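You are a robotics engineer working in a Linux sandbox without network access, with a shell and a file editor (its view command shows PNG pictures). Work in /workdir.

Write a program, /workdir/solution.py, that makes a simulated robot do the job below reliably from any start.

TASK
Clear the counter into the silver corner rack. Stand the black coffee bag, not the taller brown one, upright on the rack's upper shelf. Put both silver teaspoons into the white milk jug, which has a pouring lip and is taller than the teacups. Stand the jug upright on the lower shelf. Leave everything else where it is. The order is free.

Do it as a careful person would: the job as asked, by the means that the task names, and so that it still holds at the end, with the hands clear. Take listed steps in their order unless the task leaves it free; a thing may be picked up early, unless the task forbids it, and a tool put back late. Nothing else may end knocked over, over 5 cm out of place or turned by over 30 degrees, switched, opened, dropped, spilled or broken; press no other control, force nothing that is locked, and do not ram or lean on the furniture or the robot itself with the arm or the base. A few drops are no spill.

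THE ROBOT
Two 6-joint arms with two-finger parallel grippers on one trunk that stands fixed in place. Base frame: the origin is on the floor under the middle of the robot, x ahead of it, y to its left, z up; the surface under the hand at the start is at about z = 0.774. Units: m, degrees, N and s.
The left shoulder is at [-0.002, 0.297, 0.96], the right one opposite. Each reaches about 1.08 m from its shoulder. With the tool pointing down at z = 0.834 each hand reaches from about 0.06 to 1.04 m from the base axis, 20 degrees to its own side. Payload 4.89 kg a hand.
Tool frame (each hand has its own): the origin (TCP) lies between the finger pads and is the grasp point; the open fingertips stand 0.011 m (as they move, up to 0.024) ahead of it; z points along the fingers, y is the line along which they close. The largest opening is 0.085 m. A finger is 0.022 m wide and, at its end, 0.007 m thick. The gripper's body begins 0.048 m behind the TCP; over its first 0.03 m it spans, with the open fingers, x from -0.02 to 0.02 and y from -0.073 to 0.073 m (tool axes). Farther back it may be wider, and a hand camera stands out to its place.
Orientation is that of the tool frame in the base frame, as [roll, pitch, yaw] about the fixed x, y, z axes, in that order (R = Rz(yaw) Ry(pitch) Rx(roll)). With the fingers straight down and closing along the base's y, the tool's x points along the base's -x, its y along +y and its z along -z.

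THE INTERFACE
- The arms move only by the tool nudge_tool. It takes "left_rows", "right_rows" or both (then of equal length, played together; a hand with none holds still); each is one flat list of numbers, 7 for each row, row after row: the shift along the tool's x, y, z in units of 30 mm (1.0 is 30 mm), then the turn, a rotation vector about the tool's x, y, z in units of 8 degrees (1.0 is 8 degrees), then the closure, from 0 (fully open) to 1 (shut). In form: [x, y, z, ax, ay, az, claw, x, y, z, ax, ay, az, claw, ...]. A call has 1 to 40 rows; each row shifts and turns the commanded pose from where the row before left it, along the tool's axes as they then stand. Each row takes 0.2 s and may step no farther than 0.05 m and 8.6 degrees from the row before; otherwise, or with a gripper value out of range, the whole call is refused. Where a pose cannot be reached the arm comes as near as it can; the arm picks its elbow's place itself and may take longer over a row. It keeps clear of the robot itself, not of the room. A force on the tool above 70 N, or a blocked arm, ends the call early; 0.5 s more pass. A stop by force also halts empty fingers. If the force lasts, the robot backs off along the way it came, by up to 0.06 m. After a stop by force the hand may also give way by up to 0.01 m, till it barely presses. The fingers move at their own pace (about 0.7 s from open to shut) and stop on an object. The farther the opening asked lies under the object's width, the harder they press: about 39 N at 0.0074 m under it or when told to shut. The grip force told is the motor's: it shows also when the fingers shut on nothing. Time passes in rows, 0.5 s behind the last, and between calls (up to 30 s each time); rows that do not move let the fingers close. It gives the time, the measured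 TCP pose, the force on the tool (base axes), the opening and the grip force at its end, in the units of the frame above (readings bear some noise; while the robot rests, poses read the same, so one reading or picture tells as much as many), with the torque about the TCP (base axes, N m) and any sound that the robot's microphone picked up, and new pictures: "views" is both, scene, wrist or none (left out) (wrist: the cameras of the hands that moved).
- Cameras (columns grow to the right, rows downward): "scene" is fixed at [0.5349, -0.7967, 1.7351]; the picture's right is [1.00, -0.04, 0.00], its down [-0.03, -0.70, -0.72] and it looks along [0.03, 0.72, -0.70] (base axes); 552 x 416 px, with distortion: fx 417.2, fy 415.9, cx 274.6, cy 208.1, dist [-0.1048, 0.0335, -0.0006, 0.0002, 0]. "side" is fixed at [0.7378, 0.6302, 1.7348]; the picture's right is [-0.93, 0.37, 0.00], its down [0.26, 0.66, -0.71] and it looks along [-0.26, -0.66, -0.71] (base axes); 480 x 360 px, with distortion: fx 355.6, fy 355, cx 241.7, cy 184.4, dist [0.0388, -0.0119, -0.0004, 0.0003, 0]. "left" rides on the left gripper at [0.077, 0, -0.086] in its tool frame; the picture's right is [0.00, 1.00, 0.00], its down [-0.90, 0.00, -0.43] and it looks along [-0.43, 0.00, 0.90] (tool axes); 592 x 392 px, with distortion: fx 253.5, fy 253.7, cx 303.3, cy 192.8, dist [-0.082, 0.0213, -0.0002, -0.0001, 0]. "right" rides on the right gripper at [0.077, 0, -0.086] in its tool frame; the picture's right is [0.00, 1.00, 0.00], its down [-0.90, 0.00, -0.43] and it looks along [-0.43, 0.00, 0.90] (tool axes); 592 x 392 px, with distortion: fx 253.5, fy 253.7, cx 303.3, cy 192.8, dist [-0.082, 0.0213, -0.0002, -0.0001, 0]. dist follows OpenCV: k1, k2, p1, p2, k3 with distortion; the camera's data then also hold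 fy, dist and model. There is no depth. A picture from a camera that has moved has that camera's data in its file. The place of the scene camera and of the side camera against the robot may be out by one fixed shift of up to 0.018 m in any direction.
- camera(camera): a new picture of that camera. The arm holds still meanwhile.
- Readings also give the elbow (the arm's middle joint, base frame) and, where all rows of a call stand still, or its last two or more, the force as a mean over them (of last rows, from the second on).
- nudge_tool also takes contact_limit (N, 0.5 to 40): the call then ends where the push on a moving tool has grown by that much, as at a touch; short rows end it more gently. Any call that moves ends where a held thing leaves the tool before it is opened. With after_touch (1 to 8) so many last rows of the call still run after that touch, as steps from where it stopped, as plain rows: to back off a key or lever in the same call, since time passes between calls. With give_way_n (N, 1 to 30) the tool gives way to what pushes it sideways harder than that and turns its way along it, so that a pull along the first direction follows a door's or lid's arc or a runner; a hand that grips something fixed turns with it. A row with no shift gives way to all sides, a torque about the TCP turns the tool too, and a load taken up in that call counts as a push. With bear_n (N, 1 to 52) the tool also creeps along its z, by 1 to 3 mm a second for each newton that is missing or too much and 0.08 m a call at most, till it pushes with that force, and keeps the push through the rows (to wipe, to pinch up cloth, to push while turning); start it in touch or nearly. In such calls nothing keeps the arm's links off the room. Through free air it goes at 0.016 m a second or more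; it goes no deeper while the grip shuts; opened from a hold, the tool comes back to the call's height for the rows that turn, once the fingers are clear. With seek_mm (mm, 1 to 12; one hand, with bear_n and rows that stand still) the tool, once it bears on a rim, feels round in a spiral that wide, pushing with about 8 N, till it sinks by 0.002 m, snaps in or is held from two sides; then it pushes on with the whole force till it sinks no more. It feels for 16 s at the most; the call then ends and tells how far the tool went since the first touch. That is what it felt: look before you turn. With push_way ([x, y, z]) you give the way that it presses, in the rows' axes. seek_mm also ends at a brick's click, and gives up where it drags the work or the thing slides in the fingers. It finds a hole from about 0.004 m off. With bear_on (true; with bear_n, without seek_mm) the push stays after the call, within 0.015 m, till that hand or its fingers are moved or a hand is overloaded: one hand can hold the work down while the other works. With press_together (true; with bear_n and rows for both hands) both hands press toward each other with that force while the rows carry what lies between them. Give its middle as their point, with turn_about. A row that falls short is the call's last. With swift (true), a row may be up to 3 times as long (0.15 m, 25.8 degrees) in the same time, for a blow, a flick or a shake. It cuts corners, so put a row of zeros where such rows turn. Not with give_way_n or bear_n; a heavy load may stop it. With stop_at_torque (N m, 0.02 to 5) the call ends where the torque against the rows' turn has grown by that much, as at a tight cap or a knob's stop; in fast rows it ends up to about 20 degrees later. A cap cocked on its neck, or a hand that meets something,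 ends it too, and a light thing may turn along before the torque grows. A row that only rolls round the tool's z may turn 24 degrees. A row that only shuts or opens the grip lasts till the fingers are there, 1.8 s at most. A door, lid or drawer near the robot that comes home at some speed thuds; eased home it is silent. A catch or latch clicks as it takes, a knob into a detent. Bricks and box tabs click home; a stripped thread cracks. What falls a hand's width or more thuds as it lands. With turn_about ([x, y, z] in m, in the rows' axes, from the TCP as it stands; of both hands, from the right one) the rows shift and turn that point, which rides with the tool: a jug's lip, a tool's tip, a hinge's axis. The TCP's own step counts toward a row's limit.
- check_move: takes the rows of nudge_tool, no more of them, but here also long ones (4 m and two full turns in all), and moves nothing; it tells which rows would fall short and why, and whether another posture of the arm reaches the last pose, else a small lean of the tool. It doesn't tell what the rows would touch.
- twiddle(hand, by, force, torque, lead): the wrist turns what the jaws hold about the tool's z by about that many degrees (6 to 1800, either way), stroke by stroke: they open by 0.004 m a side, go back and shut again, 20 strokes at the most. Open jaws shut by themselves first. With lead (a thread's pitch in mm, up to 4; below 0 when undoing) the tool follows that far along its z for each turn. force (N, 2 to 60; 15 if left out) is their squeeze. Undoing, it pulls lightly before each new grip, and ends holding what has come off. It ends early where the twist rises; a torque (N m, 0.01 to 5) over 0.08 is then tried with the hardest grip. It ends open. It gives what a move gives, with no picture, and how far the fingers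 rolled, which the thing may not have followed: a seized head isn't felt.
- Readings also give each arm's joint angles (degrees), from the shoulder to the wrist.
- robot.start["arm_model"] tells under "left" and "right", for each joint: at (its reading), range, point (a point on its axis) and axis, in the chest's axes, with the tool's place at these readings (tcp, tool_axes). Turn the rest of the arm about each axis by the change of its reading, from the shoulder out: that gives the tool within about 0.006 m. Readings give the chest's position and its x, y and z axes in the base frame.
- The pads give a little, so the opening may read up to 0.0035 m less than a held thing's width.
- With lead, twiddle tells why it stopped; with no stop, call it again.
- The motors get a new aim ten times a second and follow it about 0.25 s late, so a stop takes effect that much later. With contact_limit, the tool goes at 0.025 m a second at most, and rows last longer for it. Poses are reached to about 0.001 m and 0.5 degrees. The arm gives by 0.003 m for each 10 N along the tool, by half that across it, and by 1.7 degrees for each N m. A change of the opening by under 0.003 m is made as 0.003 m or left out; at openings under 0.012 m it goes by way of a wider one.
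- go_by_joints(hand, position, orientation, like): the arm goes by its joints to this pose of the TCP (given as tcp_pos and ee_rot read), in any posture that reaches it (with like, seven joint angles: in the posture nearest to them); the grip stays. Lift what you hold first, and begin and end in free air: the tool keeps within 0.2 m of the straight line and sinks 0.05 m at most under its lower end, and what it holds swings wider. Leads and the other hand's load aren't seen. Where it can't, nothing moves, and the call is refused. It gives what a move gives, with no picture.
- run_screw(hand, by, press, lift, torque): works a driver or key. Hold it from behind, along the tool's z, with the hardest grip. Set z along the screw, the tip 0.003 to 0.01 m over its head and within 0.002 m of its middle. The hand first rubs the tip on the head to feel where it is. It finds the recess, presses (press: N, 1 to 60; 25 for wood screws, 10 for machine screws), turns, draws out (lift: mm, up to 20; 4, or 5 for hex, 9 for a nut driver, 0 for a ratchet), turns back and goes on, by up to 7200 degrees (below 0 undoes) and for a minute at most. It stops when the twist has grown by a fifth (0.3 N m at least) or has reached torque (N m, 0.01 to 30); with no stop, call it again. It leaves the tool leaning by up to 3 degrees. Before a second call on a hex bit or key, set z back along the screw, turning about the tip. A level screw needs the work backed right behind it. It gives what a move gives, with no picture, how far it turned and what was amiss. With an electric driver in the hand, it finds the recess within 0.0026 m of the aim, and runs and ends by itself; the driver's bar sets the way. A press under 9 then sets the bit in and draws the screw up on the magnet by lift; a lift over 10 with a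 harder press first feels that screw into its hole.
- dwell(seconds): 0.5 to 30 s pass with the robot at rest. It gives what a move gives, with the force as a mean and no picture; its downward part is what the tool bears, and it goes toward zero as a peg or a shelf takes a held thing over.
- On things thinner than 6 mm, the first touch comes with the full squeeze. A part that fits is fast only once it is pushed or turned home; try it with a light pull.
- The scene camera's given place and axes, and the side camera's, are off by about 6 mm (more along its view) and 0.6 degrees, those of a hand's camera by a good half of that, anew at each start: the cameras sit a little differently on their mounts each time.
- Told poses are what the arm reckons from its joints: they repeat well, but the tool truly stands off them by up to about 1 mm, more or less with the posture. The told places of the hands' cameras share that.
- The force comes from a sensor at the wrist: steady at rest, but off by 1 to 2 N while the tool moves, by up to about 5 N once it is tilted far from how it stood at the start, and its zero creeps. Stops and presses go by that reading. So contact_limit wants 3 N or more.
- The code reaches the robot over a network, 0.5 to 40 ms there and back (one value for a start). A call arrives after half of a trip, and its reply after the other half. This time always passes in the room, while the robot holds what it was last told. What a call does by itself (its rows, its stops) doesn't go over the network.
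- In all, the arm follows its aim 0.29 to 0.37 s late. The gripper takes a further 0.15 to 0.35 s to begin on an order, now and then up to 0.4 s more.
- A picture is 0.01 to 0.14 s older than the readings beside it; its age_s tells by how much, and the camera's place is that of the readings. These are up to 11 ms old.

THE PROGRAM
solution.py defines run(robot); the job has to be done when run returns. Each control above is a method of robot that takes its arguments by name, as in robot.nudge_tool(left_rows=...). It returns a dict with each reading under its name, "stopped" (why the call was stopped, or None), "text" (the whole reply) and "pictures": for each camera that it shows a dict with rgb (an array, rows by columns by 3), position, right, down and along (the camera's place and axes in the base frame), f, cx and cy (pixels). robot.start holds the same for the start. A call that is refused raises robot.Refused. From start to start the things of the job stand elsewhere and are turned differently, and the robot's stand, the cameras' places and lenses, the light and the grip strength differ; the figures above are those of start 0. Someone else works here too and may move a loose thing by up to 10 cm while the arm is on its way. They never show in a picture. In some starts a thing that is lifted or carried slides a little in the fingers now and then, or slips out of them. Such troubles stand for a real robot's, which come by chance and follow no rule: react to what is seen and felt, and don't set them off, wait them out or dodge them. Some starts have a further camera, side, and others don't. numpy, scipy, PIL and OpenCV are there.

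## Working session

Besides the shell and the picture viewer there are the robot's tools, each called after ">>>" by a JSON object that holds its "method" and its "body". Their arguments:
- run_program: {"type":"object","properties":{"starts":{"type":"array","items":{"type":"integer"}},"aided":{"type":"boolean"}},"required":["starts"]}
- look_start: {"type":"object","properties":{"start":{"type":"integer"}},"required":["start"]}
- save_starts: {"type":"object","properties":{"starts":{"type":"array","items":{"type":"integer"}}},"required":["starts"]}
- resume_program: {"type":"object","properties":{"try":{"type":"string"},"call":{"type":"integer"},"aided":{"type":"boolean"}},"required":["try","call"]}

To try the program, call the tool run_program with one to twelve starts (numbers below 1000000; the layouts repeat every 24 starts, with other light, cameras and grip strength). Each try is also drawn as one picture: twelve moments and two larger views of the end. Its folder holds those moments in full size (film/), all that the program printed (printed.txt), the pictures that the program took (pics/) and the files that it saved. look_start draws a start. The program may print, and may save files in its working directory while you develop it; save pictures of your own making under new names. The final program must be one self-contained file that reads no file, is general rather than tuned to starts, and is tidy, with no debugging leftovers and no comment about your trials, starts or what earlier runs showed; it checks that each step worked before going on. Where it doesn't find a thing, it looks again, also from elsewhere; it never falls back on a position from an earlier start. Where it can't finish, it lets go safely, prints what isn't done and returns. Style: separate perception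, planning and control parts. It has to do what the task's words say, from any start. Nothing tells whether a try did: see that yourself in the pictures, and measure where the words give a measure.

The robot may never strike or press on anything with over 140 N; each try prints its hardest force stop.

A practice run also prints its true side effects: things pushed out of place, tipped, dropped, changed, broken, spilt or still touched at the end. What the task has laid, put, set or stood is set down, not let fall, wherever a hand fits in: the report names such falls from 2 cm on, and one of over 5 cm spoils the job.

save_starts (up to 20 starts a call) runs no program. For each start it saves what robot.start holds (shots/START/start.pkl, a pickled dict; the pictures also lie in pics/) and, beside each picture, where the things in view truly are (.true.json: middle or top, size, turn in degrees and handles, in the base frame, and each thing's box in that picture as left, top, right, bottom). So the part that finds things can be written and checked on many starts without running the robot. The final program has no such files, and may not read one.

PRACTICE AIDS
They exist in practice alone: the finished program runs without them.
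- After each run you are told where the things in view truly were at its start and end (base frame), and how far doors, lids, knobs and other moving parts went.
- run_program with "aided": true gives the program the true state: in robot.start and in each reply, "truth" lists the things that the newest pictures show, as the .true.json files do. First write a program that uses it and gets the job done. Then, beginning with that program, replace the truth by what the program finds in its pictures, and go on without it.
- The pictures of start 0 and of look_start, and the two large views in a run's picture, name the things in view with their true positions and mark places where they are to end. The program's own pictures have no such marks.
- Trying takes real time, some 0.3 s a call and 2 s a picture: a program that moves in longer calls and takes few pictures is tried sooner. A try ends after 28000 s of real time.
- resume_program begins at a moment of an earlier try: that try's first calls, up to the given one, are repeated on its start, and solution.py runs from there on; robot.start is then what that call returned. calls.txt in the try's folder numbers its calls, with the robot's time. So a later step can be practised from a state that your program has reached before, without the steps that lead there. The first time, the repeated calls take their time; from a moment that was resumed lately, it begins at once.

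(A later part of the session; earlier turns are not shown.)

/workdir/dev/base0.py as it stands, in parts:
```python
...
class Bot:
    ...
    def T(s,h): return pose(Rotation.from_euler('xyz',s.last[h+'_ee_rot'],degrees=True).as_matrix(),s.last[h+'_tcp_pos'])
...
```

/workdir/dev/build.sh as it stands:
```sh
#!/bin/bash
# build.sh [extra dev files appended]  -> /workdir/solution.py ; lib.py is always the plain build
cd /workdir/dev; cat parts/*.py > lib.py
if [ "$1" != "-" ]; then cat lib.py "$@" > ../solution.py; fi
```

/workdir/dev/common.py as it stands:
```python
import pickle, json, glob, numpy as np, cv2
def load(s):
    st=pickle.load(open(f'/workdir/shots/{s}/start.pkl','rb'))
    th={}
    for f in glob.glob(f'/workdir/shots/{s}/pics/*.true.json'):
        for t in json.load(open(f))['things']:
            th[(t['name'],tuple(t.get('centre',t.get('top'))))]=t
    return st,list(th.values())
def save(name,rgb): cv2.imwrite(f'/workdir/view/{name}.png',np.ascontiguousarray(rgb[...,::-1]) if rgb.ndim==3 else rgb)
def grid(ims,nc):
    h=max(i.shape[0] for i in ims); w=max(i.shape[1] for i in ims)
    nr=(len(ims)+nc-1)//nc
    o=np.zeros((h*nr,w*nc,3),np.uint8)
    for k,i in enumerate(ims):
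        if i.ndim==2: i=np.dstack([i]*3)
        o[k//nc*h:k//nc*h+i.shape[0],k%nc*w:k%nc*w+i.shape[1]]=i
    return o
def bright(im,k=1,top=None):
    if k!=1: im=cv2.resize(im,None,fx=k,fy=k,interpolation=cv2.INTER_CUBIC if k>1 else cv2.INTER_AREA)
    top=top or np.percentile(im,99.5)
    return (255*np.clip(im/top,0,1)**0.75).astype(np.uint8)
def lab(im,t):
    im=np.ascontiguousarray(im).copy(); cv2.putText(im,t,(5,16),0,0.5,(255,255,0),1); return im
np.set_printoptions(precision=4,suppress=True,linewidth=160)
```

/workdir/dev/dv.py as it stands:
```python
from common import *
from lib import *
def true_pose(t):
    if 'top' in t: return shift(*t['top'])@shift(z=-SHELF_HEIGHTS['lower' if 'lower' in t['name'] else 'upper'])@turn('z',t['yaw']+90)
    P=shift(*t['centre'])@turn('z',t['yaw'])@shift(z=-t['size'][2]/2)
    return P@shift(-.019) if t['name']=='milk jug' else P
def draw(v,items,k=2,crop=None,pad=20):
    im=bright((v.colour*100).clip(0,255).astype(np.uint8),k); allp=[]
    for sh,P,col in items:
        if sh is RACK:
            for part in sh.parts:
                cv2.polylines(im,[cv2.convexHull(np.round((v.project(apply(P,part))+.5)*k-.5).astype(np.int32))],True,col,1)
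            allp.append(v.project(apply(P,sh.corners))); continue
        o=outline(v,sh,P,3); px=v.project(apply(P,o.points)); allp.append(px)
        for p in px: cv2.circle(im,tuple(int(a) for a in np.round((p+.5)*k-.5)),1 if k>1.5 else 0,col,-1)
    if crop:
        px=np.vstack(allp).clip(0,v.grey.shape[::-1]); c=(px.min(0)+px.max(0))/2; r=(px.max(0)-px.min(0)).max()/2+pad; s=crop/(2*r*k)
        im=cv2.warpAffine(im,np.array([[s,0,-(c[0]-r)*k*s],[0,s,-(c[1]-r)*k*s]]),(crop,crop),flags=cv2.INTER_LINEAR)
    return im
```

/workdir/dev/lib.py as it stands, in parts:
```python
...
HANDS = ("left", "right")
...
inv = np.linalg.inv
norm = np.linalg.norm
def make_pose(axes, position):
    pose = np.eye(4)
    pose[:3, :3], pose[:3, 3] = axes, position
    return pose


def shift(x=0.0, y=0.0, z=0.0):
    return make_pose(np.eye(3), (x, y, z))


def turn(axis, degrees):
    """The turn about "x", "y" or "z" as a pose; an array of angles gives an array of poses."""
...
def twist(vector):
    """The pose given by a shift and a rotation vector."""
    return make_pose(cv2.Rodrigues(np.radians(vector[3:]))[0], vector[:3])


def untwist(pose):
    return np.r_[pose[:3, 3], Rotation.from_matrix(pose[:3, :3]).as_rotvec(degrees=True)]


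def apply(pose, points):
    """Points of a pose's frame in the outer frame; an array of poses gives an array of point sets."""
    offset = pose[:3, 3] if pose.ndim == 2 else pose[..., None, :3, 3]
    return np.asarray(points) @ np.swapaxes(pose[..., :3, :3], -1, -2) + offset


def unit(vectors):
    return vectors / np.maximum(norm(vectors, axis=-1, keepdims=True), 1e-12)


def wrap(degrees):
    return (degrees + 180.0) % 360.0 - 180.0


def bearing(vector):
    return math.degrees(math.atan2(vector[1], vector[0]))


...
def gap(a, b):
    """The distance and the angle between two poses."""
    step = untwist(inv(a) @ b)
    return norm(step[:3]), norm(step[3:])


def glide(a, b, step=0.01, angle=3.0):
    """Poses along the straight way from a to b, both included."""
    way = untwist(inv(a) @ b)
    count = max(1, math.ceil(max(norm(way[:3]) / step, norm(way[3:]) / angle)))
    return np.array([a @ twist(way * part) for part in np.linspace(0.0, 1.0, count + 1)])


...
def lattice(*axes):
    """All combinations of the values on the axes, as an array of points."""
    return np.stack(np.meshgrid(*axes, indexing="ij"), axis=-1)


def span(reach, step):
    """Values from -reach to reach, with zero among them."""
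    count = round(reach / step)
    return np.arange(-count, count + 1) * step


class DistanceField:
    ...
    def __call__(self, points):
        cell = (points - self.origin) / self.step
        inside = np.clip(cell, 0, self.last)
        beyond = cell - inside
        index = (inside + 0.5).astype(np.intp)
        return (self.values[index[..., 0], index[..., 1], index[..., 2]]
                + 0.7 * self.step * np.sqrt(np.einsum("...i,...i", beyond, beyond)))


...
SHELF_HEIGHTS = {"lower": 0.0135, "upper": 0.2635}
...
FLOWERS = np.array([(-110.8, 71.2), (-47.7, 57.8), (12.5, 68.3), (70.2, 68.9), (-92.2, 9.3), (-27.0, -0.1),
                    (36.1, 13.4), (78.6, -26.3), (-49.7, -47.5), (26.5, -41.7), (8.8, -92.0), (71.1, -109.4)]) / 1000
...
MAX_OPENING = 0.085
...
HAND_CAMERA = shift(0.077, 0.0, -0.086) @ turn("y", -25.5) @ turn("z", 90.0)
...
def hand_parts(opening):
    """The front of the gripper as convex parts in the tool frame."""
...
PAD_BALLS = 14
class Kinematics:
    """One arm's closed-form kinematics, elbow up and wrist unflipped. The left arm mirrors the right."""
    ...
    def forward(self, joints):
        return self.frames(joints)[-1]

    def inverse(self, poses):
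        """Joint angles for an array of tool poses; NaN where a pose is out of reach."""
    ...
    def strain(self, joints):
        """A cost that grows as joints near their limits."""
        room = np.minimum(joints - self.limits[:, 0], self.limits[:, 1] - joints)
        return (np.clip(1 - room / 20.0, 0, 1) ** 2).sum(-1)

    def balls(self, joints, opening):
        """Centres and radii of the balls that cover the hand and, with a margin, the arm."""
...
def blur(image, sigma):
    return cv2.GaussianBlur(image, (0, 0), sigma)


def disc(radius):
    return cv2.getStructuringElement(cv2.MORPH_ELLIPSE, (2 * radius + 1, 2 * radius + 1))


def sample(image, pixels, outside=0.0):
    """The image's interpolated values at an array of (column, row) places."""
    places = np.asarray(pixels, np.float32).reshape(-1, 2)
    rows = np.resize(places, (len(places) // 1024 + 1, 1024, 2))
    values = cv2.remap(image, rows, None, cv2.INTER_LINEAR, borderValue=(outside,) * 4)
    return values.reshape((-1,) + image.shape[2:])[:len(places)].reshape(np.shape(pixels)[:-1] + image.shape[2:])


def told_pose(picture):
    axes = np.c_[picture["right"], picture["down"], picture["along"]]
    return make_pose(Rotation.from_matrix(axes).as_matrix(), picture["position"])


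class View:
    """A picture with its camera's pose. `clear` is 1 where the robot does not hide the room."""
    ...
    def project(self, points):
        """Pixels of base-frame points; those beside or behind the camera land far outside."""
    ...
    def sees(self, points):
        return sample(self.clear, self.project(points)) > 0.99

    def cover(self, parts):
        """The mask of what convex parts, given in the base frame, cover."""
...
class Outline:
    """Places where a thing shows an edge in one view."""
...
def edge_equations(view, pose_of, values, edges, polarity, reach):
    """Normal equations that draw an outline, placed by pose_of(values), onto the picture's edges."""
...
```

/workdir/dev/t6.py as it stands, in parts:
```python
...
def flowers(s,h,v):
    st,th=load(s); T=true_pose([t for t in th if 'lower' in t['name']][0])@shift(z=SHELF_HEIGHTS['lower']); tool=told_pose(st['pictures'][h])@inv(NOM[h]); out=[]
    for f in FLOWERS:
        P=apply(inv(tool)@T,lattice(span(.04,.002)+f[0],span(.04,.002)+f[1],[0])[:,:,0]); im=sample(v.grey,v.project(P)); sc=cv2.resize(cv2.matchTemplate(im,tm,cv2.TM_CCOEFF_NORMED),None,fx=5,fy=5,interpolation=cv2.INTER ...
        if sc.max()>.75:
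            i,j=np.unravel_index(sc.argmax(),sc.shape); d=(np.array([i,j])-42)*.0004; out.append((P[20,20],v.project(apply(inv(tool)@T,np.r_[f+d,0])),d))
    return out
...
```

View /workdir/view/a.png

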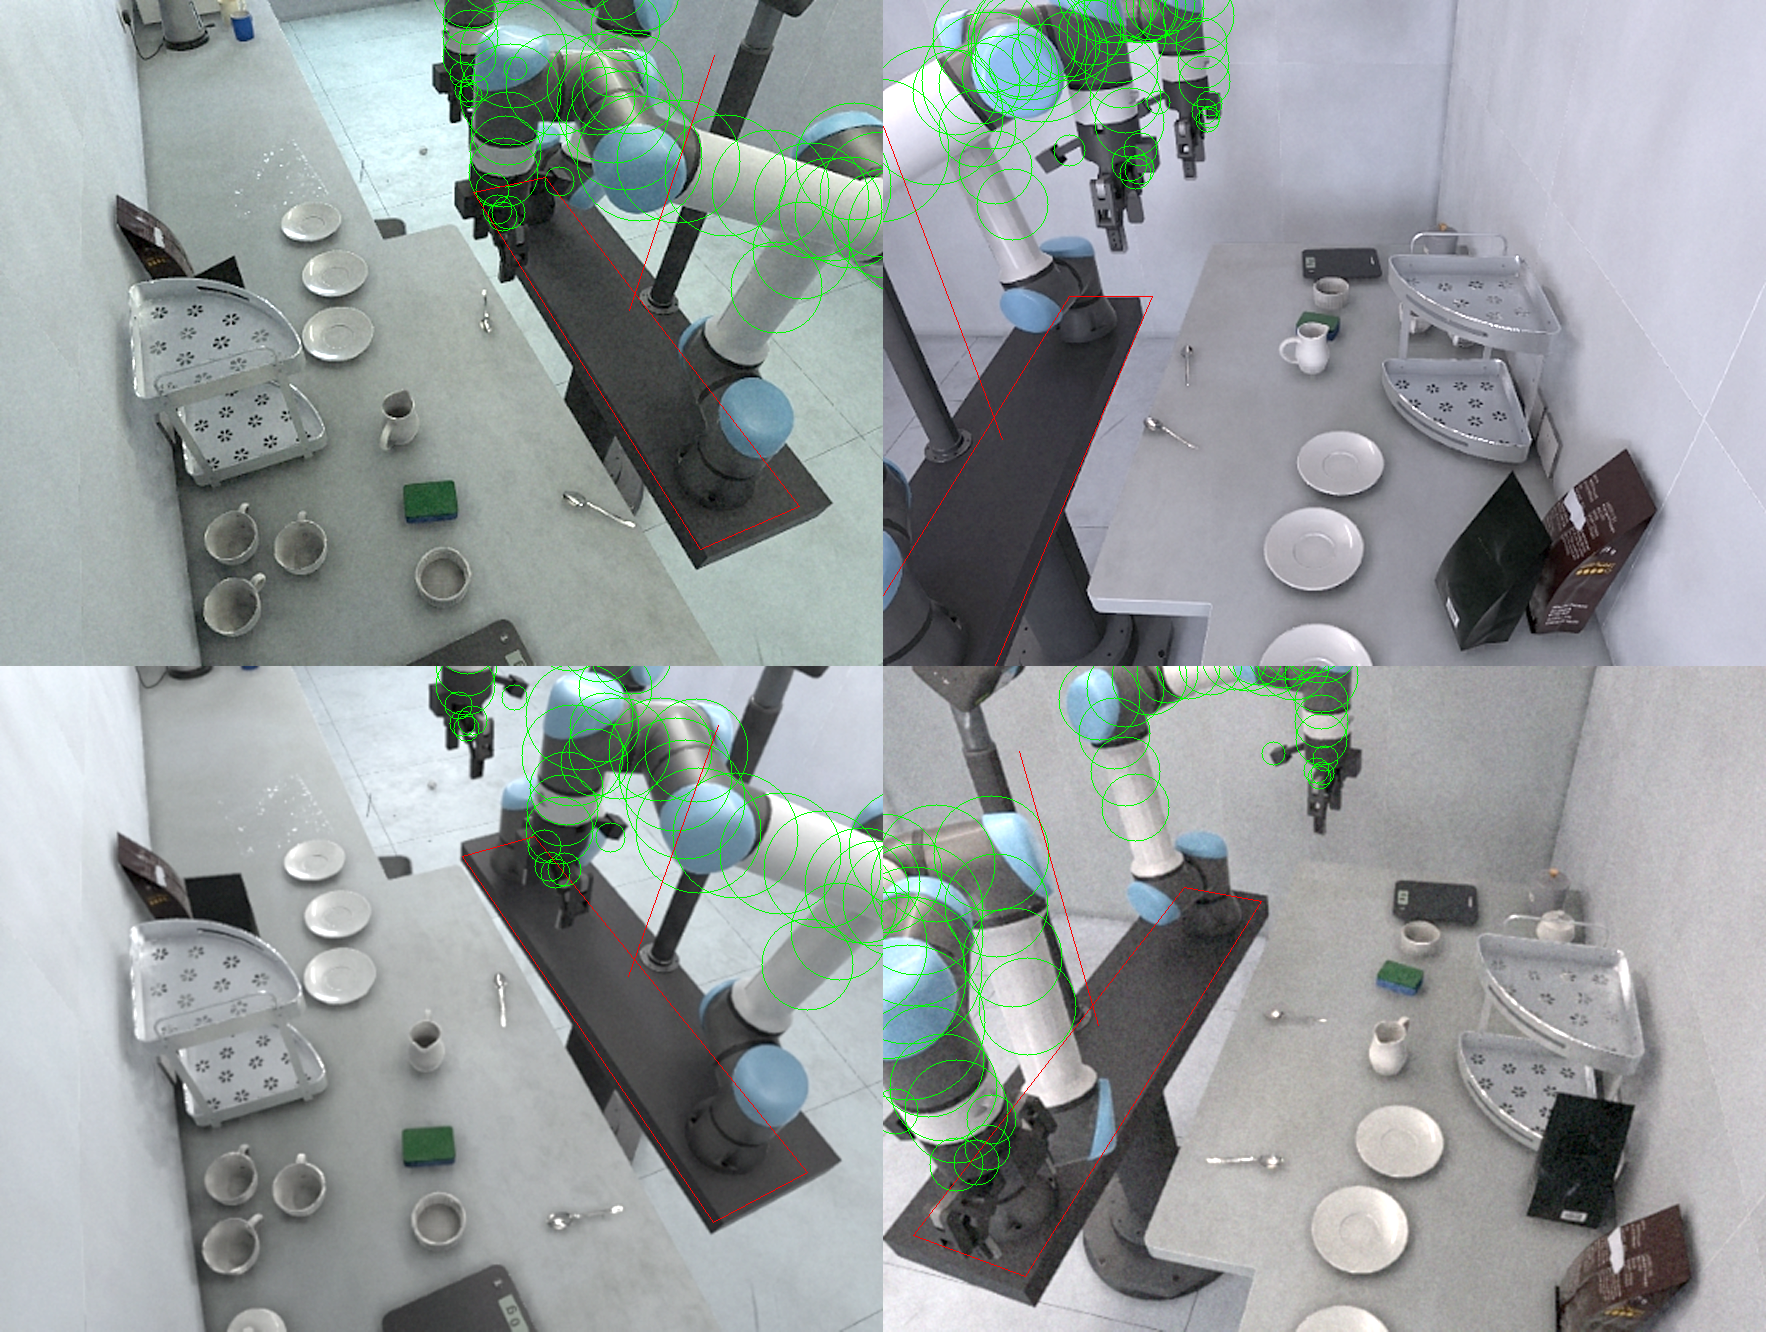

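```bash
cd /workdir/dev/parts && cat > 32_cameras.py <<'E'

# =============================================================================
# Perception: the hand cameras' mounts and the rack
# =============================================================================

# Straight stretches of the open gripper's outline as its own camera sees it (one half, tool frame).
GRIPPER_EDGES = np.array([
    [(11.0, -46.38, 7.61), (11.0, -41.57, 7.36)], [(5.12, -42.5, 10.6), (-8.8, -42.5, 10.07)],
    [(-10.08, -42.5, 8.07), (-10.3, -42.5, -23.07)], [(7.66, -55.61, -21.69), (7.56, -55.59, -2.05)],
    [(17.34, -28.03, -50.81), (17.47, -19.82, -60.4)], [(10.83, -13.39, -48.7), (10.62, -6.92, -48.67)],
    [(10.76, -5.45, -49.33), (10.78, -0.21, -50.7)], [(8.46, -18.95, -51.24), (8.72, -15.9, -50.11)],
    [(8.33, -22.72, -54.19), (8.53, -20.58, -52.32)], [(7.72, -64.61, -33.02), (8.13, -59.6, -31.52)],
    [(12.68, -71.34, -57.12), (12.74, -72.92, -44.03)], [(12.56, -68.83, -34.79), (13.22, -62.28, -35.79)],
    [(12.79, -55.67, -33.6), (12.59, -53.91, -29.71)]]) / 1000
MOUNT_SPREAD = np.array([0.003, 0.003, 0.003, 0.25, 0.25, 0.25])
ROUGH_COUNTER_HEIGHT = 0.774
FLOWER_RADIUS = 0.0145


def find_mount(pictures):
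    """A hand camera's true pose in the tool frame, from pictures of its open gripper."""
    view = View({**pictures[0], "rgb": np.mean([p["rgb"] for p in pictures], axis=0)}, HAND_CAMERA)
    stretches = np.vstack([GRIPPER_EDGES, GRIPPER_EDGES[:, ::-1] * (1, -1, 1)])
    points = np.linspace(stretches[:, 0], stretches[:, 1], 8, axis=1)
    normals = unit(np.gradient(view.project(points), axis=1))[..., ::-1] * (1, -1)
    edges = Outline(points.reshape(-1, 3), normals.reshape(-1, 2), np.zeros(points.size // 3, bool))

    def seeming(values):
        return twist(values * MOUNT_SPREAD)

    offsets, few = lattice(*[span(0.012, 0.0012)] * 3).reshape(-1, 1, 3), edges[::3]
    rise = (sample(blur(view.slope, 1.5), view.project(few.points + offsets)) * few.normals).sum(-1)
    values = np.r_[offsets[np.clip(rise, 0, 0.1).sum(1).argmax(), 0], 0, 0, 0] / MOUNT_SPREAD
    for reach in (5, 4, 3, 2, 2, 2):
        matrix, pull = edge_equations(view, seeming, values, edges, 1, reach)
        values = values + np.linalg.solve(matrix + 0.5 * np.eye(6), pull - 0.5 * values)
    return inv(seeming(values)) @ HAND_CAMERA


def flower_match(patch, step):
    """How much each place of a straightened patch looks like one of the rack's dark flowers."""
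    radius = norm(lattice(*[span(0.023, step)] * 2), axis=-1)
    flower = blur(((radius > 0.003) & (radius < FLOWER_RADIUS)).astype(np.float32), 0.0025 / step)
    flower = (flower.mean() - flower) / flower.std() / flower.size
    patch = blur(np.log(patch + 0.2), 0.002 / step)
    variance = cv2.blur(patch ** 2, flower.shape) - cv2.blur(patch, flower.shape) ** 2
    return cv2.filter2D(patch, -1, flower) / np.sqrt(np.maximum(variance, 0) + 0.02 ** 2)


def spot_rack(view):
    """The rack's most likely pose by the pattern of flowers in one view."""
    step = 0.004
    places = lattice(np.arange(0.2, 1.4, step), span(1.0, step), [ROUGH_COUNTER_HEIGHT + SHELF_HEIGHTS["lower"]])[:, :, 0]
    match = flower_match(sample(view.grey, view.project(places), 1.0), step) * view.sees(places)
    match = cv2.dilate(np.clip(match - 0.4, 0, 1), disc(1))
    border = 40
    padded, (rows, columns) = np.pad(match, border), match.shape
    best_score, best_pose = -1.0, None
    for yaw in range(0, 360, 3):
        cells = np.round(FLOWERS @ turn("z", yaw)[:2, :2].T / step).astype(int) + border
        votes = sum(padded[i:i + rows, j:j + columns] for i, j in cells)
        if votes.max() > best_score:
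            x, y, _ = places.reshape(-1, 3)[votes.argmax()]
            best_score, best_pose = votes.max(), shift(x, y, ROUGH_COUNTER_HEIGHT) @ turn("z", yaw)
    return best_pose


def sight_flowers(view, rack, reach):
    """The lower shelf's flowers that show near where this rack pose puts them, and their pixels."""
    step, points, pixels = 0.001, [], []
    around = lattice(*[span(reach + 0.023, step)] * 2, [0.0])[:, :, 0]
    near = norm(around, axis=-1) <= reach
    for flower in np.c_[FLOWERS, np.full(len(FLOWERS), SHELF_HEIGHTS["lower"])]:
        places = view.project(apply(rack, flower + around))
        match = flower_match(sample(view.grey, places, 1.0), step) * near
        if match.max() > 0.72 and sample(view.clear, places).min() > 0.99:
            points.append(flower)
            pixels.append(np.average(places.reshape(-1, 2), 0, np.clip(match - match.max() + 0.05, 0, 1).ravel()))
    return np.reshape(points, (-1, 3)), np.reshape(pixels, (-1, 2))


def fit_rack(views, rack, height_spread):
    """Refine the rack's pose; also gives how many flower sightings agree with it."""
    start, agreeing = rack, 0
    for reach in (0.02, 0.008):
        sightings = [(view, *sight_flowers(view, rack, reach)) for view in views]

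        def moved(values):
            return start @ shift(*values[:3] / 1000) @ turn("z", values[3])

        def misses(values):
            pixels = [view.project(apply(moved(values), points)) - seen for view, points, seen in sightings]
            return np.r_[np.vstack(pixels).ravel(), values[2] / 1000 / height_spread]

        fit = least_squares(misses, np.zeros(4), loss="soft_l1", f_scale=0.5)
        rack, agreeing = moved(fit.x), int((norm(fit.fun[:-1].reshape(-1, 2), axis=1) < 1.5).sum())
    return rack, agreeing


def find_rack(hand_views, fixed_views):
    """The rack's pose, which also gives the counter's height, or None."""
    guesses = []
    for guess in map(spot_rack, hand_views + fixed_views):
        if all(gap(guess, other)[0] > 0.015 for other in guesses):
            guesses.append(guess)
    rack, agreeing = max((fit_rack(hand_views, guess, 0.02) for guess in guesses), key=lambda fit: fit[1])
    return rack if agreeing >= 10 else None

E
cat > 50_space.py <<'E'

# =============================================================================
# Planning: free space, paths and viewpoints
# =============================================================================

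FAR = 0.08          # distances beyond this do not matter
WANTED_ROOM = 0.035


@dataclass(eq=False)
class Thing:
    shape: Shape
    pose: np.ndarray

    @property
    def middle(self):
        return apply(self.pose, self.shape.middle)

    def distance(self, points):
        result = np.full(points.shape[:-1], FAR)
        corners = apply(self.pose, self.shape.corners)
        near = ((points > corners.min(0) - FAR) & (points < corners.max(0) + FAR)).all(-1)
        result[near] = self.shape.distance(apply(inv(self.pose), points[near]))
        return result


@dataclass
class Scene:
    """What is known of the room."""
    counter: float = ROUGH_COUNTER_HEIGHT
    wall: np.ndarray = None          # a pose on the wall whose x axis points into it
    things: list = field(default_factory=list)
    clutter: DistanceField = None    # to whatever else stands on the counter
    unusable: DistanceField = None   # to whatever is not bare counter

    def without(self, *things):
        return replace(self, things=[thing for thing in self.things if thing not in things])

    def distance(self, points):
        """The distance to the nearest obstacle other than the counter's top."""
        x, y, z = np.moveaxis(points, -1, 0)
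        beam = np.maximum(x - 0.17, z - 0.80)
        mast = np.hypot(x + 0.06, y) - 0.12
        result = np.minimum(np.minimum(beam, mast), FAR)
        if self.wall is not None:
            result = np.minimum(result, (self.wall[:3, 3] - points) @ self.wall[:3, 0])
        if self.clutter is not None:
            low = z < self.counter + 0.2
            result[low] = np.minimum(result[low], self.clutter(points[low]))
        for thing in self.things:
            result = np.minimum(result, thing.distance(points))
        return result


@dataclass
class Space:
    """The scene as one arm meets it, with the other arm standing still."""
    scene: Scene
    arm: Kinematics
    other: tuple = None   # the other arm's balls

    def without(self, *things):
        return replace(self, scene=self.scene.without(*things))

    def room(self, joints, opening, load=None):
        """The least clearance of the arm, and of a load's points (tool frame), for an array of postures."""
        result = np.full(joints.shape[:-1], -1.0)
        valid = ~np.isnan(joints).any(-1)
        postures = joints[valid]
        if len(postures):
            batches = np.array_split(postures, len(postures) // 2000 + 1)
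            result[valid] = np.concatenate([self._room(batch, opening, load) for batch in batches])
        return result

    def _room(self, joints, opening, load):
        centres, radii = self.arm.balls(joints, opening)
        room = self.scene.distance(centres)
        room = np.where(room < FAR, room - radii, FAR)
        above = centres[..., 2] - self.scene.counter - radii
        above[:, :PAD_BALLS] += 0.02
        room = np.minimum(room, above).min(1)
        ends, links = slice(-34, -18), slice(-12, None)
        room = np.minimum(room, 0.03 + ball_gap(centres[:, ends], radii[ends], centres[:, links], radii[links]))
        room = np.minimum(room, ball_gap(centres[:, :-12], radii[:-12], self.arm.base[None, :3, 3], np.array([0.17])))
        if self.other is not None:
            room = np.minimum(room, ball_gap(centres[:, -34:], radii[-34:], *self.other) - 0.04)
        if load is not None:
            points = apply(self.arm.forward(joints), load)
            room = np.minimum(room, np.minimum(self.scene.distance(points), points[..., 2] - self.scene.counter + 0.01).min(1))
        return room


def ball_gap(centres, radii, other_centres, other_radii):
    """The least gap between two sets of balls, for an array of such sets."""
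    between = centres[..., :, None, :] - other_centres[..., None, :, :]
    return (np.sqrt(np.einsum("...i,...i", between, between)) - radii[:, None] - other_radii).min((-1, -2))


def find_path(start, goal, room, low, high):
    """Waypoints from start to goal that keep clear, or None (two random trees, then shortcuts).

    The coordinates are scaled to act like metres; room(points) gives the clearance at each.
    """
    ends = np.array([start, goal])
    end_room = room(ends)
    rng = np.random.default_rng(0)

    def free(a, b):
        points = np.linspace(a, b, int(norm(b - a) / 0.012) + 2)
        eased = (end_room - 0.004 + 0.12 * norm(points[:, None] - ends, axis=2)).min(1)
        return bool((room(points) >= np.minimum(eased, WANTED_ROOM)).all())

    def grow(tree, target, reach):
        route = min(tree, key=lambda route: norm(route[-1] - target))
        way = target - route[-1]
        point = route[-1] + way * min(1.0, reach / max(norm(way), 1e-9))
        if not free(route[-1], point):
            return False
        tree.append(route + [point])
        return True

    if end_room.min() <= -1.0:
        return None
    if free(start, goal):
        return [start, goal]
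    trees = [[start]], [[goal]]
    for attempt in range(500):
        one, two = trees[attempt % 2], trees[1 - attempt % 2]
        if grow(one, rng.uniform(low, high), rng.choice([0.05, 0.12, 0.25])) and grow(two, one[-1][-1], np.inf):
            break
    else:
        return None
    path = trees[0][-1] + trees[1][-1][-2::-1]
    for _ in range(12):
        for i in range(len(path) - 2, 0, -1):
            if free(path[i - 1], path[i + 1]):
                del path[i]
                continue
            between = path[i - 1] + rng.uniform() * (path[i + 1] - path[i - 1])
            point = path[i] + rng.uniform(0.0, 0.6, len(start)) * (between - path[i])
            if free(path[i - 1], point) and free(point, path[i + 1]):
                path[i] = point
    return path


JOINT_LEVERS = np.radians([0.7, 0.7, 0.5, 0.3, 0.3, 0.12])


def plan_travel(space, start, goal, opening, load=None):
    """Legs of tool poses that take the arm from one posture to another, or None."""
    low = np.maximum(np.minimum(start, goal) - 35, space.arm.limits[:, 0])
    high = np.minimum(np.maximum(start, goal) + 35, space.arm.limits[:, 1])
    path = find_path(start * JOINT_LEVERS, goal * JOINT_LEVERS, lambda points: space.room(points / JOINT_LEVERS, opening, load),
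                     low * JOINT_LEVERS, high * JOINT_LEVERS)
    return path and [space.arm.forward(np.linspace(a, b, int(norm(b - a) / 0.01) + 2) / JOINT_LEVERS)
                     for a, b in zip(path, path[1:])]


def plan_level_carry(space, start, goal, opening, load):
    """Legs of tool poses from start to goal that turn a load about the vertical alone, or None."""
    lever = math.radians(0.2)
    joints = space.arm.inverse(np.array([start, goal]))
    if np.isnan(joints).any():
        return None
    change = goal[:3, :3] @ start[:3, :3].T
    swing = (joints[1] - joints[0]) @ (1, 0, 0, 0, 0, -1) * space.arm.mirror[1, 1]
    yaw = swing + wrap(bearing((change[0, 0] + change[1, 1], change[1, 0] - change[0, 1])) - swing)

    def poses(points):
        result = turn("z", points[:, 3] / lever) @ start
        result[:, :3, 3] = points[:, :3]
        return result

    ends = np.array([np.r_[start[:3, 3], 0.0], np.r_[goal[:3, 3], yaw * lever]])
    path = find_path(*ends, lambda points: space.room(space.arm.inverse(poses(points)), opening, load),
                     ends.min(0) - (0.2, 0.2, 0.0, 0.1), ends.max(0) + (0.2, 0.2, 0.15, 0.1))
    if path is None:
        return None
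    legs = [poses(np.linspace(a, b, int(norm(b - a) / 0.01) + 2)) for a, b in zip(path, path[1:])]
    return legs + [glide(legs[-1][-1], goal)]


def aim_camera(target, azimuth, slant, distance, roll):
    """Tool poses that show the target in the part of the picture that the fingers leave free."""
    back = np.zeros(np.shape(distance) + (4, 4)) + np.eye(4)
    back[..., 2, 3] = -distance
    towards = shift(*target) @ turn("z", azimuth) @ turn("y", 180.0 + slant)
    return towards @ back @ turn("z", roll) @ turn("x", -13.0) @ inv(HAND_CAMERA)


def plan_viewpoints(space, joints, opening, marks, distance, slant, subject=None, earlier=()):
    """(cost, posture) for looks at the marks, best first, from other directions than earlier eyes."""
    target = marks.mean(0)
    options = lattice(np.arange(0.0, 360.0, 20.0), np.arange(5.0, 70.0, 12.0), distance * np.array([1.0, 1.25, 1.6]),
                      np.arange(0.0, 360.0, 90.0)).reshape(-1, 4)
    tools = aim_camera(target, *options.T)
    postures = space.arm.inverse(tools)
    keep = space.room(postures, opening) > 0.03
    options, postures, eyes = options[keep], postures[keep], (tools[keep] @ HAND_CAMERA)[:, :3, 3]
    rays = marks[:, None] + np.linspace(0.05, 0.95, 60)[:, None] * (eyes[:, None, None] - marks[:, None])
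    hidden = (replace(space.scene.without(subject), clutter=None).distance(rays).min(-1) < 0.004).mean(-1)
    cost = (4 * hidden + np.abs(options[:, 1] - slant) / 25 + 2 * (options[:, 2] / distance - 1)
            + 1.2 * norm((postures - joints) * JOINT_LEVERS, axis=1) + 0.5 * space.arm.strain(postures))
    for eye in earlier:
        apart = np.degrees(np.arccos(np.clip(unit(eyes - target) @ unit(eye - target), -1, 1)))
        cost += 3 * np.clip(1 - apart / 45, 0, 1)
    return [(cost[i], postures[i]) for i in np.argsort(cost)[:5]]

E
cat > 70_control.py <<'E'

# =============================================================================
# Control
# =============================================================================

ROW_SHIFT, ROW_TURN, ROWS_PER_CALL = 0.03, 8.0, 40
# The longest shift and turn of one row.
BRISK, STEADY, SLOW, CREEP = (0.042, 7.5), (0.022, 5.0), (0.005, 2.0), (0.001, 1.0)


class Trouble(Exception):
    """A step did not work out."""


def pace(leg, speed):
    """One pose for each row along a leg, easing in and out."""
    steps = np.array([gap(a, b) for a, b in zip(leg, leg[1:])])
    progress = np.r_[0.0, np.cumsum((steps / speed).max(1) + 1e-9)]
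    ramp = 3.0 if speed[0] > SLOW[0] else 1.0
    for count in itertools.count(1):
        shares = np.minimum(np.minimum(np.arange(count) + 1, count - np.arange(count)) / ramp, 1.0)
        if shares.sum() >= progress[-1]:
            break
    places = np.interp(np.cumsum(shares) / shares.sum() * progress[-1], progress, np.arange(len(leg)))
    firsts = np.minimum(places.astype(int), len(leg) - 2)
    return [leg[i] @ twist(untwist(inv(leg[i]) @ leg[i + 1]) * (place - i)) for i, place in zip(firsts, places)]


class Arm:
    """Moves one arm and reads its sensors."""

    def __init__(self, robot, hand):
        self.robot, self.hand = robot, hand
        self.reading = robot.start
        self.kinematics = Kinematics(hand, robot.start["arm_model"][hand], shift(*robot.start["chest position"]))
        self.asked_opening = min(self.opening, MAX_OPENING)

    @property
    def pose(self):
        axes = Rotation.from_euler("xyz", self.reading[f"{self.hand}_ee_rot"], degrees=True).as_matrix()
        return make_pose(axes, self.reading[f"{self.hand}_tcp_pos"])

    @property
    def joints(self):
        return np.delete(self.reading[f"{self.hand}_joint angles"], 2)

    @property
    def opening(self):
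        return self.reading[f"{self.hand}_opening"]

    @property
    def force(self):
        return np.array(self.reading[f"{self.hand}_ft_force"])

    def _play(self, steps, **options):
        """Send tool-frame steps as rows; gives why the robot stopped, or None."""
        closure = 1.0 - self.asked_opening / MAX_OPENING
        rows = [[*(step[:3] / ROW_SHIFT), *(step[3:] / ROW_TURN), closure] for step in steps]
        for first in range(0, len(rows), ROWS_PER_CALL):
            numbers = [float(value) for row in rows[first:first + ROWS_PER_CALL] for value in row]
            try:
                self.reading = self.robot.nudge_tool(**{f"{self.hand}_rows": numbers}, **options)
            except self.robot.Refused as refusal:
                raise Trouble(f"the {self.hand} arm refused a move: {refusal}") from refusal
            if self.reading["stopped"]:
                return self.reading["stopped"]
        return None

    def follow(self, legs, speed, touch=None):
        """Follow legs of tool poses, up to a touch of that force if one is given; gives why it stopped, or None."""
        lead_in = glide(self.pose, legs[0][0])
        if gap(lead_in[0], lead_in[-1])[0] > 0.003 or gap(lead_in[0], lead_in[-1])[1] > 1.0:
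            legs = [lead_in, *legs]
        poses = [self.pose] + [pose for leg in legs for pose in pace(leg, speed)]
        steps = [untwist(inv(a) @ b) for a, b in zip(poses, poses[1:])]
        return self._play(steps, contact_limit=touch) if touch else self._play(steps + [np.zeros(6)])

    def move(self, goal, speed, touch=None):
        return self.follow([glide(self.pose, goal)], speed, touch)

    def set_opening(self, opening):
        self.asked_opening = float(np.clip(opening, 0.0, MAX_OPENING))
        self._play([np.zeros(6)] * 3)

E
cd ..; ./build.sh -; cat > t8.py <<'E'
from dv import *
import time
for s in range(40):
    st,th=load(s); t=time.time(); hv=[]
    for h in HANDS:
        p=st['pictures'][h]; T=make_pose(Rotation.from_euler('xyz',st[h+'_ee_rot'],degrees=True).as_matrix(),st[h+'_tcp_pos'])
        v=View(p,T@find_mount([p])); v.clear-=cv2.dilate(v.cover([apply(T,x) for x in hand_parts(.085)]),disc(3)); hv.append(v)
    fv=[View(st['pictures'][c],told_pose(st['pictures'][c])) for c in('scene',)]
    R=true_pose([t for t in th if 'lower' in t['name']][0]); r=find_rack(hv,fv)
    print(s,[round(gap(spot_rack(v),R)[0],3) for v in hv+fv] if 0 else '',None if r is None else (untwist(inv(R)@r)[[0,1,2,5]]*[1e3,1e3,1e3,1]).round(1),fit_rack(hv,R,.02)[1],round(time.time()-t,1),end=' |')
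save('a',bright(hv[0].colour*100*(.5+.5*hv[0].clear[...,None]),1.5))
E
export OMP_NUM_THREADS=1 OPENBLAS_NUM_THREADS=1; python3 t8.py
```

```text
0  [-0.7 -0.6  2.4  0.1] 16 0.6 |1  None 4 0.6 |2  [-2.2 -1.2  0.1 -0. ] 16 0.6 |3  [ 0.6 -1.  -0.6 -0.8] 14 0.5 |4  [ 7.8  0.4 -7.  -0.7] 14 0.6 |5  [-1.9 -0.4  1.2 -0.1] 13 0.5 |6  [ 2.5  0.3 -3.2 -0.7] 21 0.6 |7  [ 1.3 -0.4  0.2 -0.1] 18 0.6 |8  None 9 0.6 |9  [-6.5 -2.6  3.2 -0.2] 14 0.6 |10  [-0.6  1.6  0.6 -0.2] 16 0.5 |11  [-6.3  1.   7.  -0.1] 16 0.6 |12  [-0.6 -0.3 -0.8 -0.8] 13 0.5 |13  [-2.6 -1.4  4.1 -0.1] 10 0.6 |14  [-1.   0.4  0.7 -0.6] 17 0.6 |15  [-4.6 -0.2  4.8  0.2] 16 0.6 |16  [ 0.4 -1.  -2.  -0.7] 13 0.6 |17  [-0.3 -0.9  0.4 -0.4] 14 0.6 |18  [ 2.1 -0.1 -0.7 -0.1] 17 0.6 |19  [-0.7 -1.1  0.3 -0.3] 13 0.7 |20  None 7 0.6 |21  [-1.6 -1.4  0.5 -0.5] 16 0.5 |22  [-3.1 -1.2  3.8 -0.6] 17 0.5 |23  [-3.3 -3.3  3.4 -0.3] 14 0.6 |24  [-3.8 -1.6  3.2 -0.3] 17 0.5 |25  [ 1.6 -1.2  0.3 -0.2] 13 0.7 |26  [ 4.2  0.2 -4.6 -0.2] 18 0.6 |27  [-0.1 -0.3 -1.8 -0.9] 18 0.6 |28  None 8 0.6 |29  [-2.8 -1.4  2.  -0.2] 14 0.6 |30  [-2.1 -1.   2.4 -0.7] 15 0.6 |31  [ 2.6 -0.7 -3.  -0.4] 14 0.5 |32  None 0 0.6 |33  [ 0.8 -0.6 -1.2 -0.1] 13 0.6 |34  [ 1.  -0.7  1.2 -0. ] 17 0.6 |35  [-0.8  0.5  0.8 -0.2] 11 0.6 |36  [ 1.  -0.1  0.7 -0.2] 17 0.5 |37  None 6 0.6 |38  [ 3.7 -0.9  0.3 -0.2] 13 0.6 |39  [ 1.3 -2.1 -2.5 -0.3] 15 0.6 |
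```

View /workdir/view/a.png

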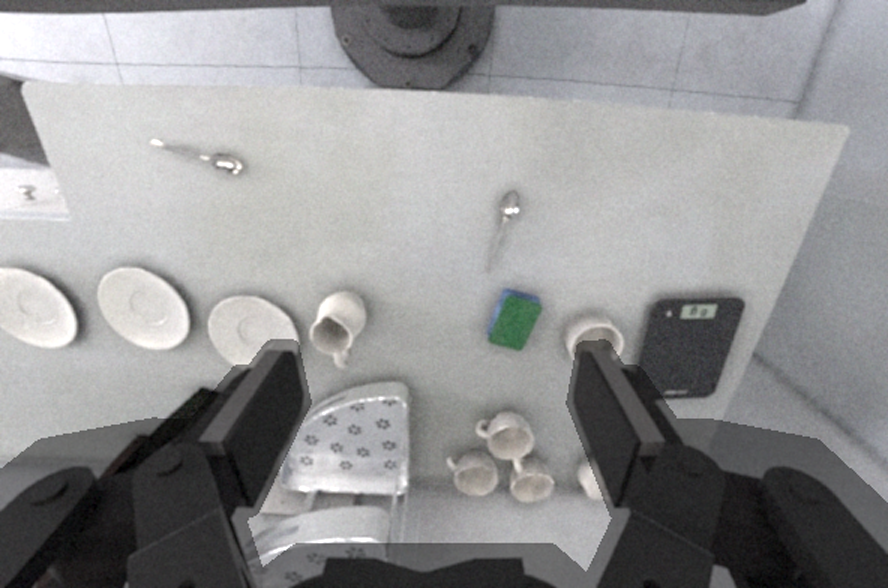

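```bash
cd /workdir; ls -la . dev dev/parts; cat dev/build.sh; wc -l dev/parts/*
```

```text
.:
total 44
drwxr-xr-x  8 agent agent 4096 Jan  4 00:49 .
drwxr-xr-x 22 root  root  4096 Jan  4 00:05 ..
drwxr-xr-x  3 agent agent 4096 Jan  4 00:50 dev
drwxr-xr-x  2 agent agent 4096 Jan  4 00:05 pics
drwxr-xr-x  3 agent agent 4096 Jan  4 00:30 runs
drwxr-xr-x 42 agent agent 4096 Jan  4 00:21 shots
-rw-r--r--  1 agent agent 5569 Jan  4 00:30 solution.py
drwxr-xr-x  3 agent agent 4096 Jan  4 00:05 start0
drwxr-xr-x  2 agent agent 4096 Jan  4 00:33 view

dev:
total 120
drwxr-xr-x 3 agent agent  4096 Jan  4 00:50 .
drwxr-xr-x 8 agent agent  4096 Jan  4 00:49 ..
-rw-r--r-- 1 agent agent  4018 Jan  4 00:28 base0.py
-rwxr-xr-x 1 agent agent   213 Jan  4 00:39 build.sh
-rw-r--r-- 1 agent agent  1873 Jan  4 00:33 cam0.py
-rw-r--r-- 1 agent agent  1163 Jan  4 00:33 common.py
-rw-r--r-- 1 agent agent   176 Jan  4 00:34 corr003.npy
-rw-r--r-- 1 agent agent  1167 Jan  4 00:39 dv.py
-rw-r--r-- 1 agent agent  1551 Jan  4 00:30 ex1.py
-rw-r--r-- 1 agent agent 42883 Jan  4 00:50 lib.py
drwxr-xr-x 2 agent agent  4096 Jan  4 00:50 parts
-rw-r--r-- 1 agent agent  2525 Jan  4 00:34 t1.py
-rw-r--r-- 1 agent agent   610 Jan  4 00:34 t2.py
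-rw-r--r-- 1 agent agent   998 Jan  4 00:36 t3.py
-rw-r--r-- 1 agent agent   645 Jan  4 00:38 t4.py
-rw-r--r-- 1 agent agent   651 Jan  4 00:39 t5.py
-rw-r--r-- 1 agent agent  4896 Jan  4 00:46 t6.py
-rw-r--r-- 1 agent agent  1033 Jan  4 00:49 t7.py
-rw-r--r-- 1 agent agent   802 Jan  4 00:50 t8.py

dev/parts:
total 64
drwxr-xr-x 2 agent agent 4096 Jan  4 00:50 .
drwxr-xr-x 3 agent agent 4096 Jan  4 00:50 ..
-rw-r--r-- 1 agent agent 4151 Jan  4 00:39 10_geometry.py
-rw-r--r-- 1 agent agent 6225 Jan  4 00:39 20_shapes.py
-rw-r--r-- 1 agent agent 6581 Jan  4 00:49 25_robot.py
-rw-r--r-- 1 agent agent 6949 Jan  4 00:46 30_pictures.py
-rw-r--r-- 1 agent agent 5862 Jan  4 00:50 32_cameras.py
-rw-r--r-- 1 agent agent 9459 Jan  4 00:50 50_space.py
-rw-r--r-- 1 agent agent 3656 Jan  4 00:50 70_control.py
#!/bin/bash
# build.sh [extra dev files appended]  -> /workdir/solution.py ; lib.py is always the plain build
cd /workdir/dev; cat parts/*.py > lib.py
if [ "$1" != "-" ]; then cat lib.py "$@" > ../solution.py; fi
  129 dev/parts/10_geometry.py
  129 dev/parts/20_shapes.py
  117 dev/parts/25_robot.py
  143 dev/parts/30_pictures.py
  108 dev/parts/32_cameras.py
  208 dev/parts/50_space.py
   84 dev/parts/70_control.py
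  918 total
```

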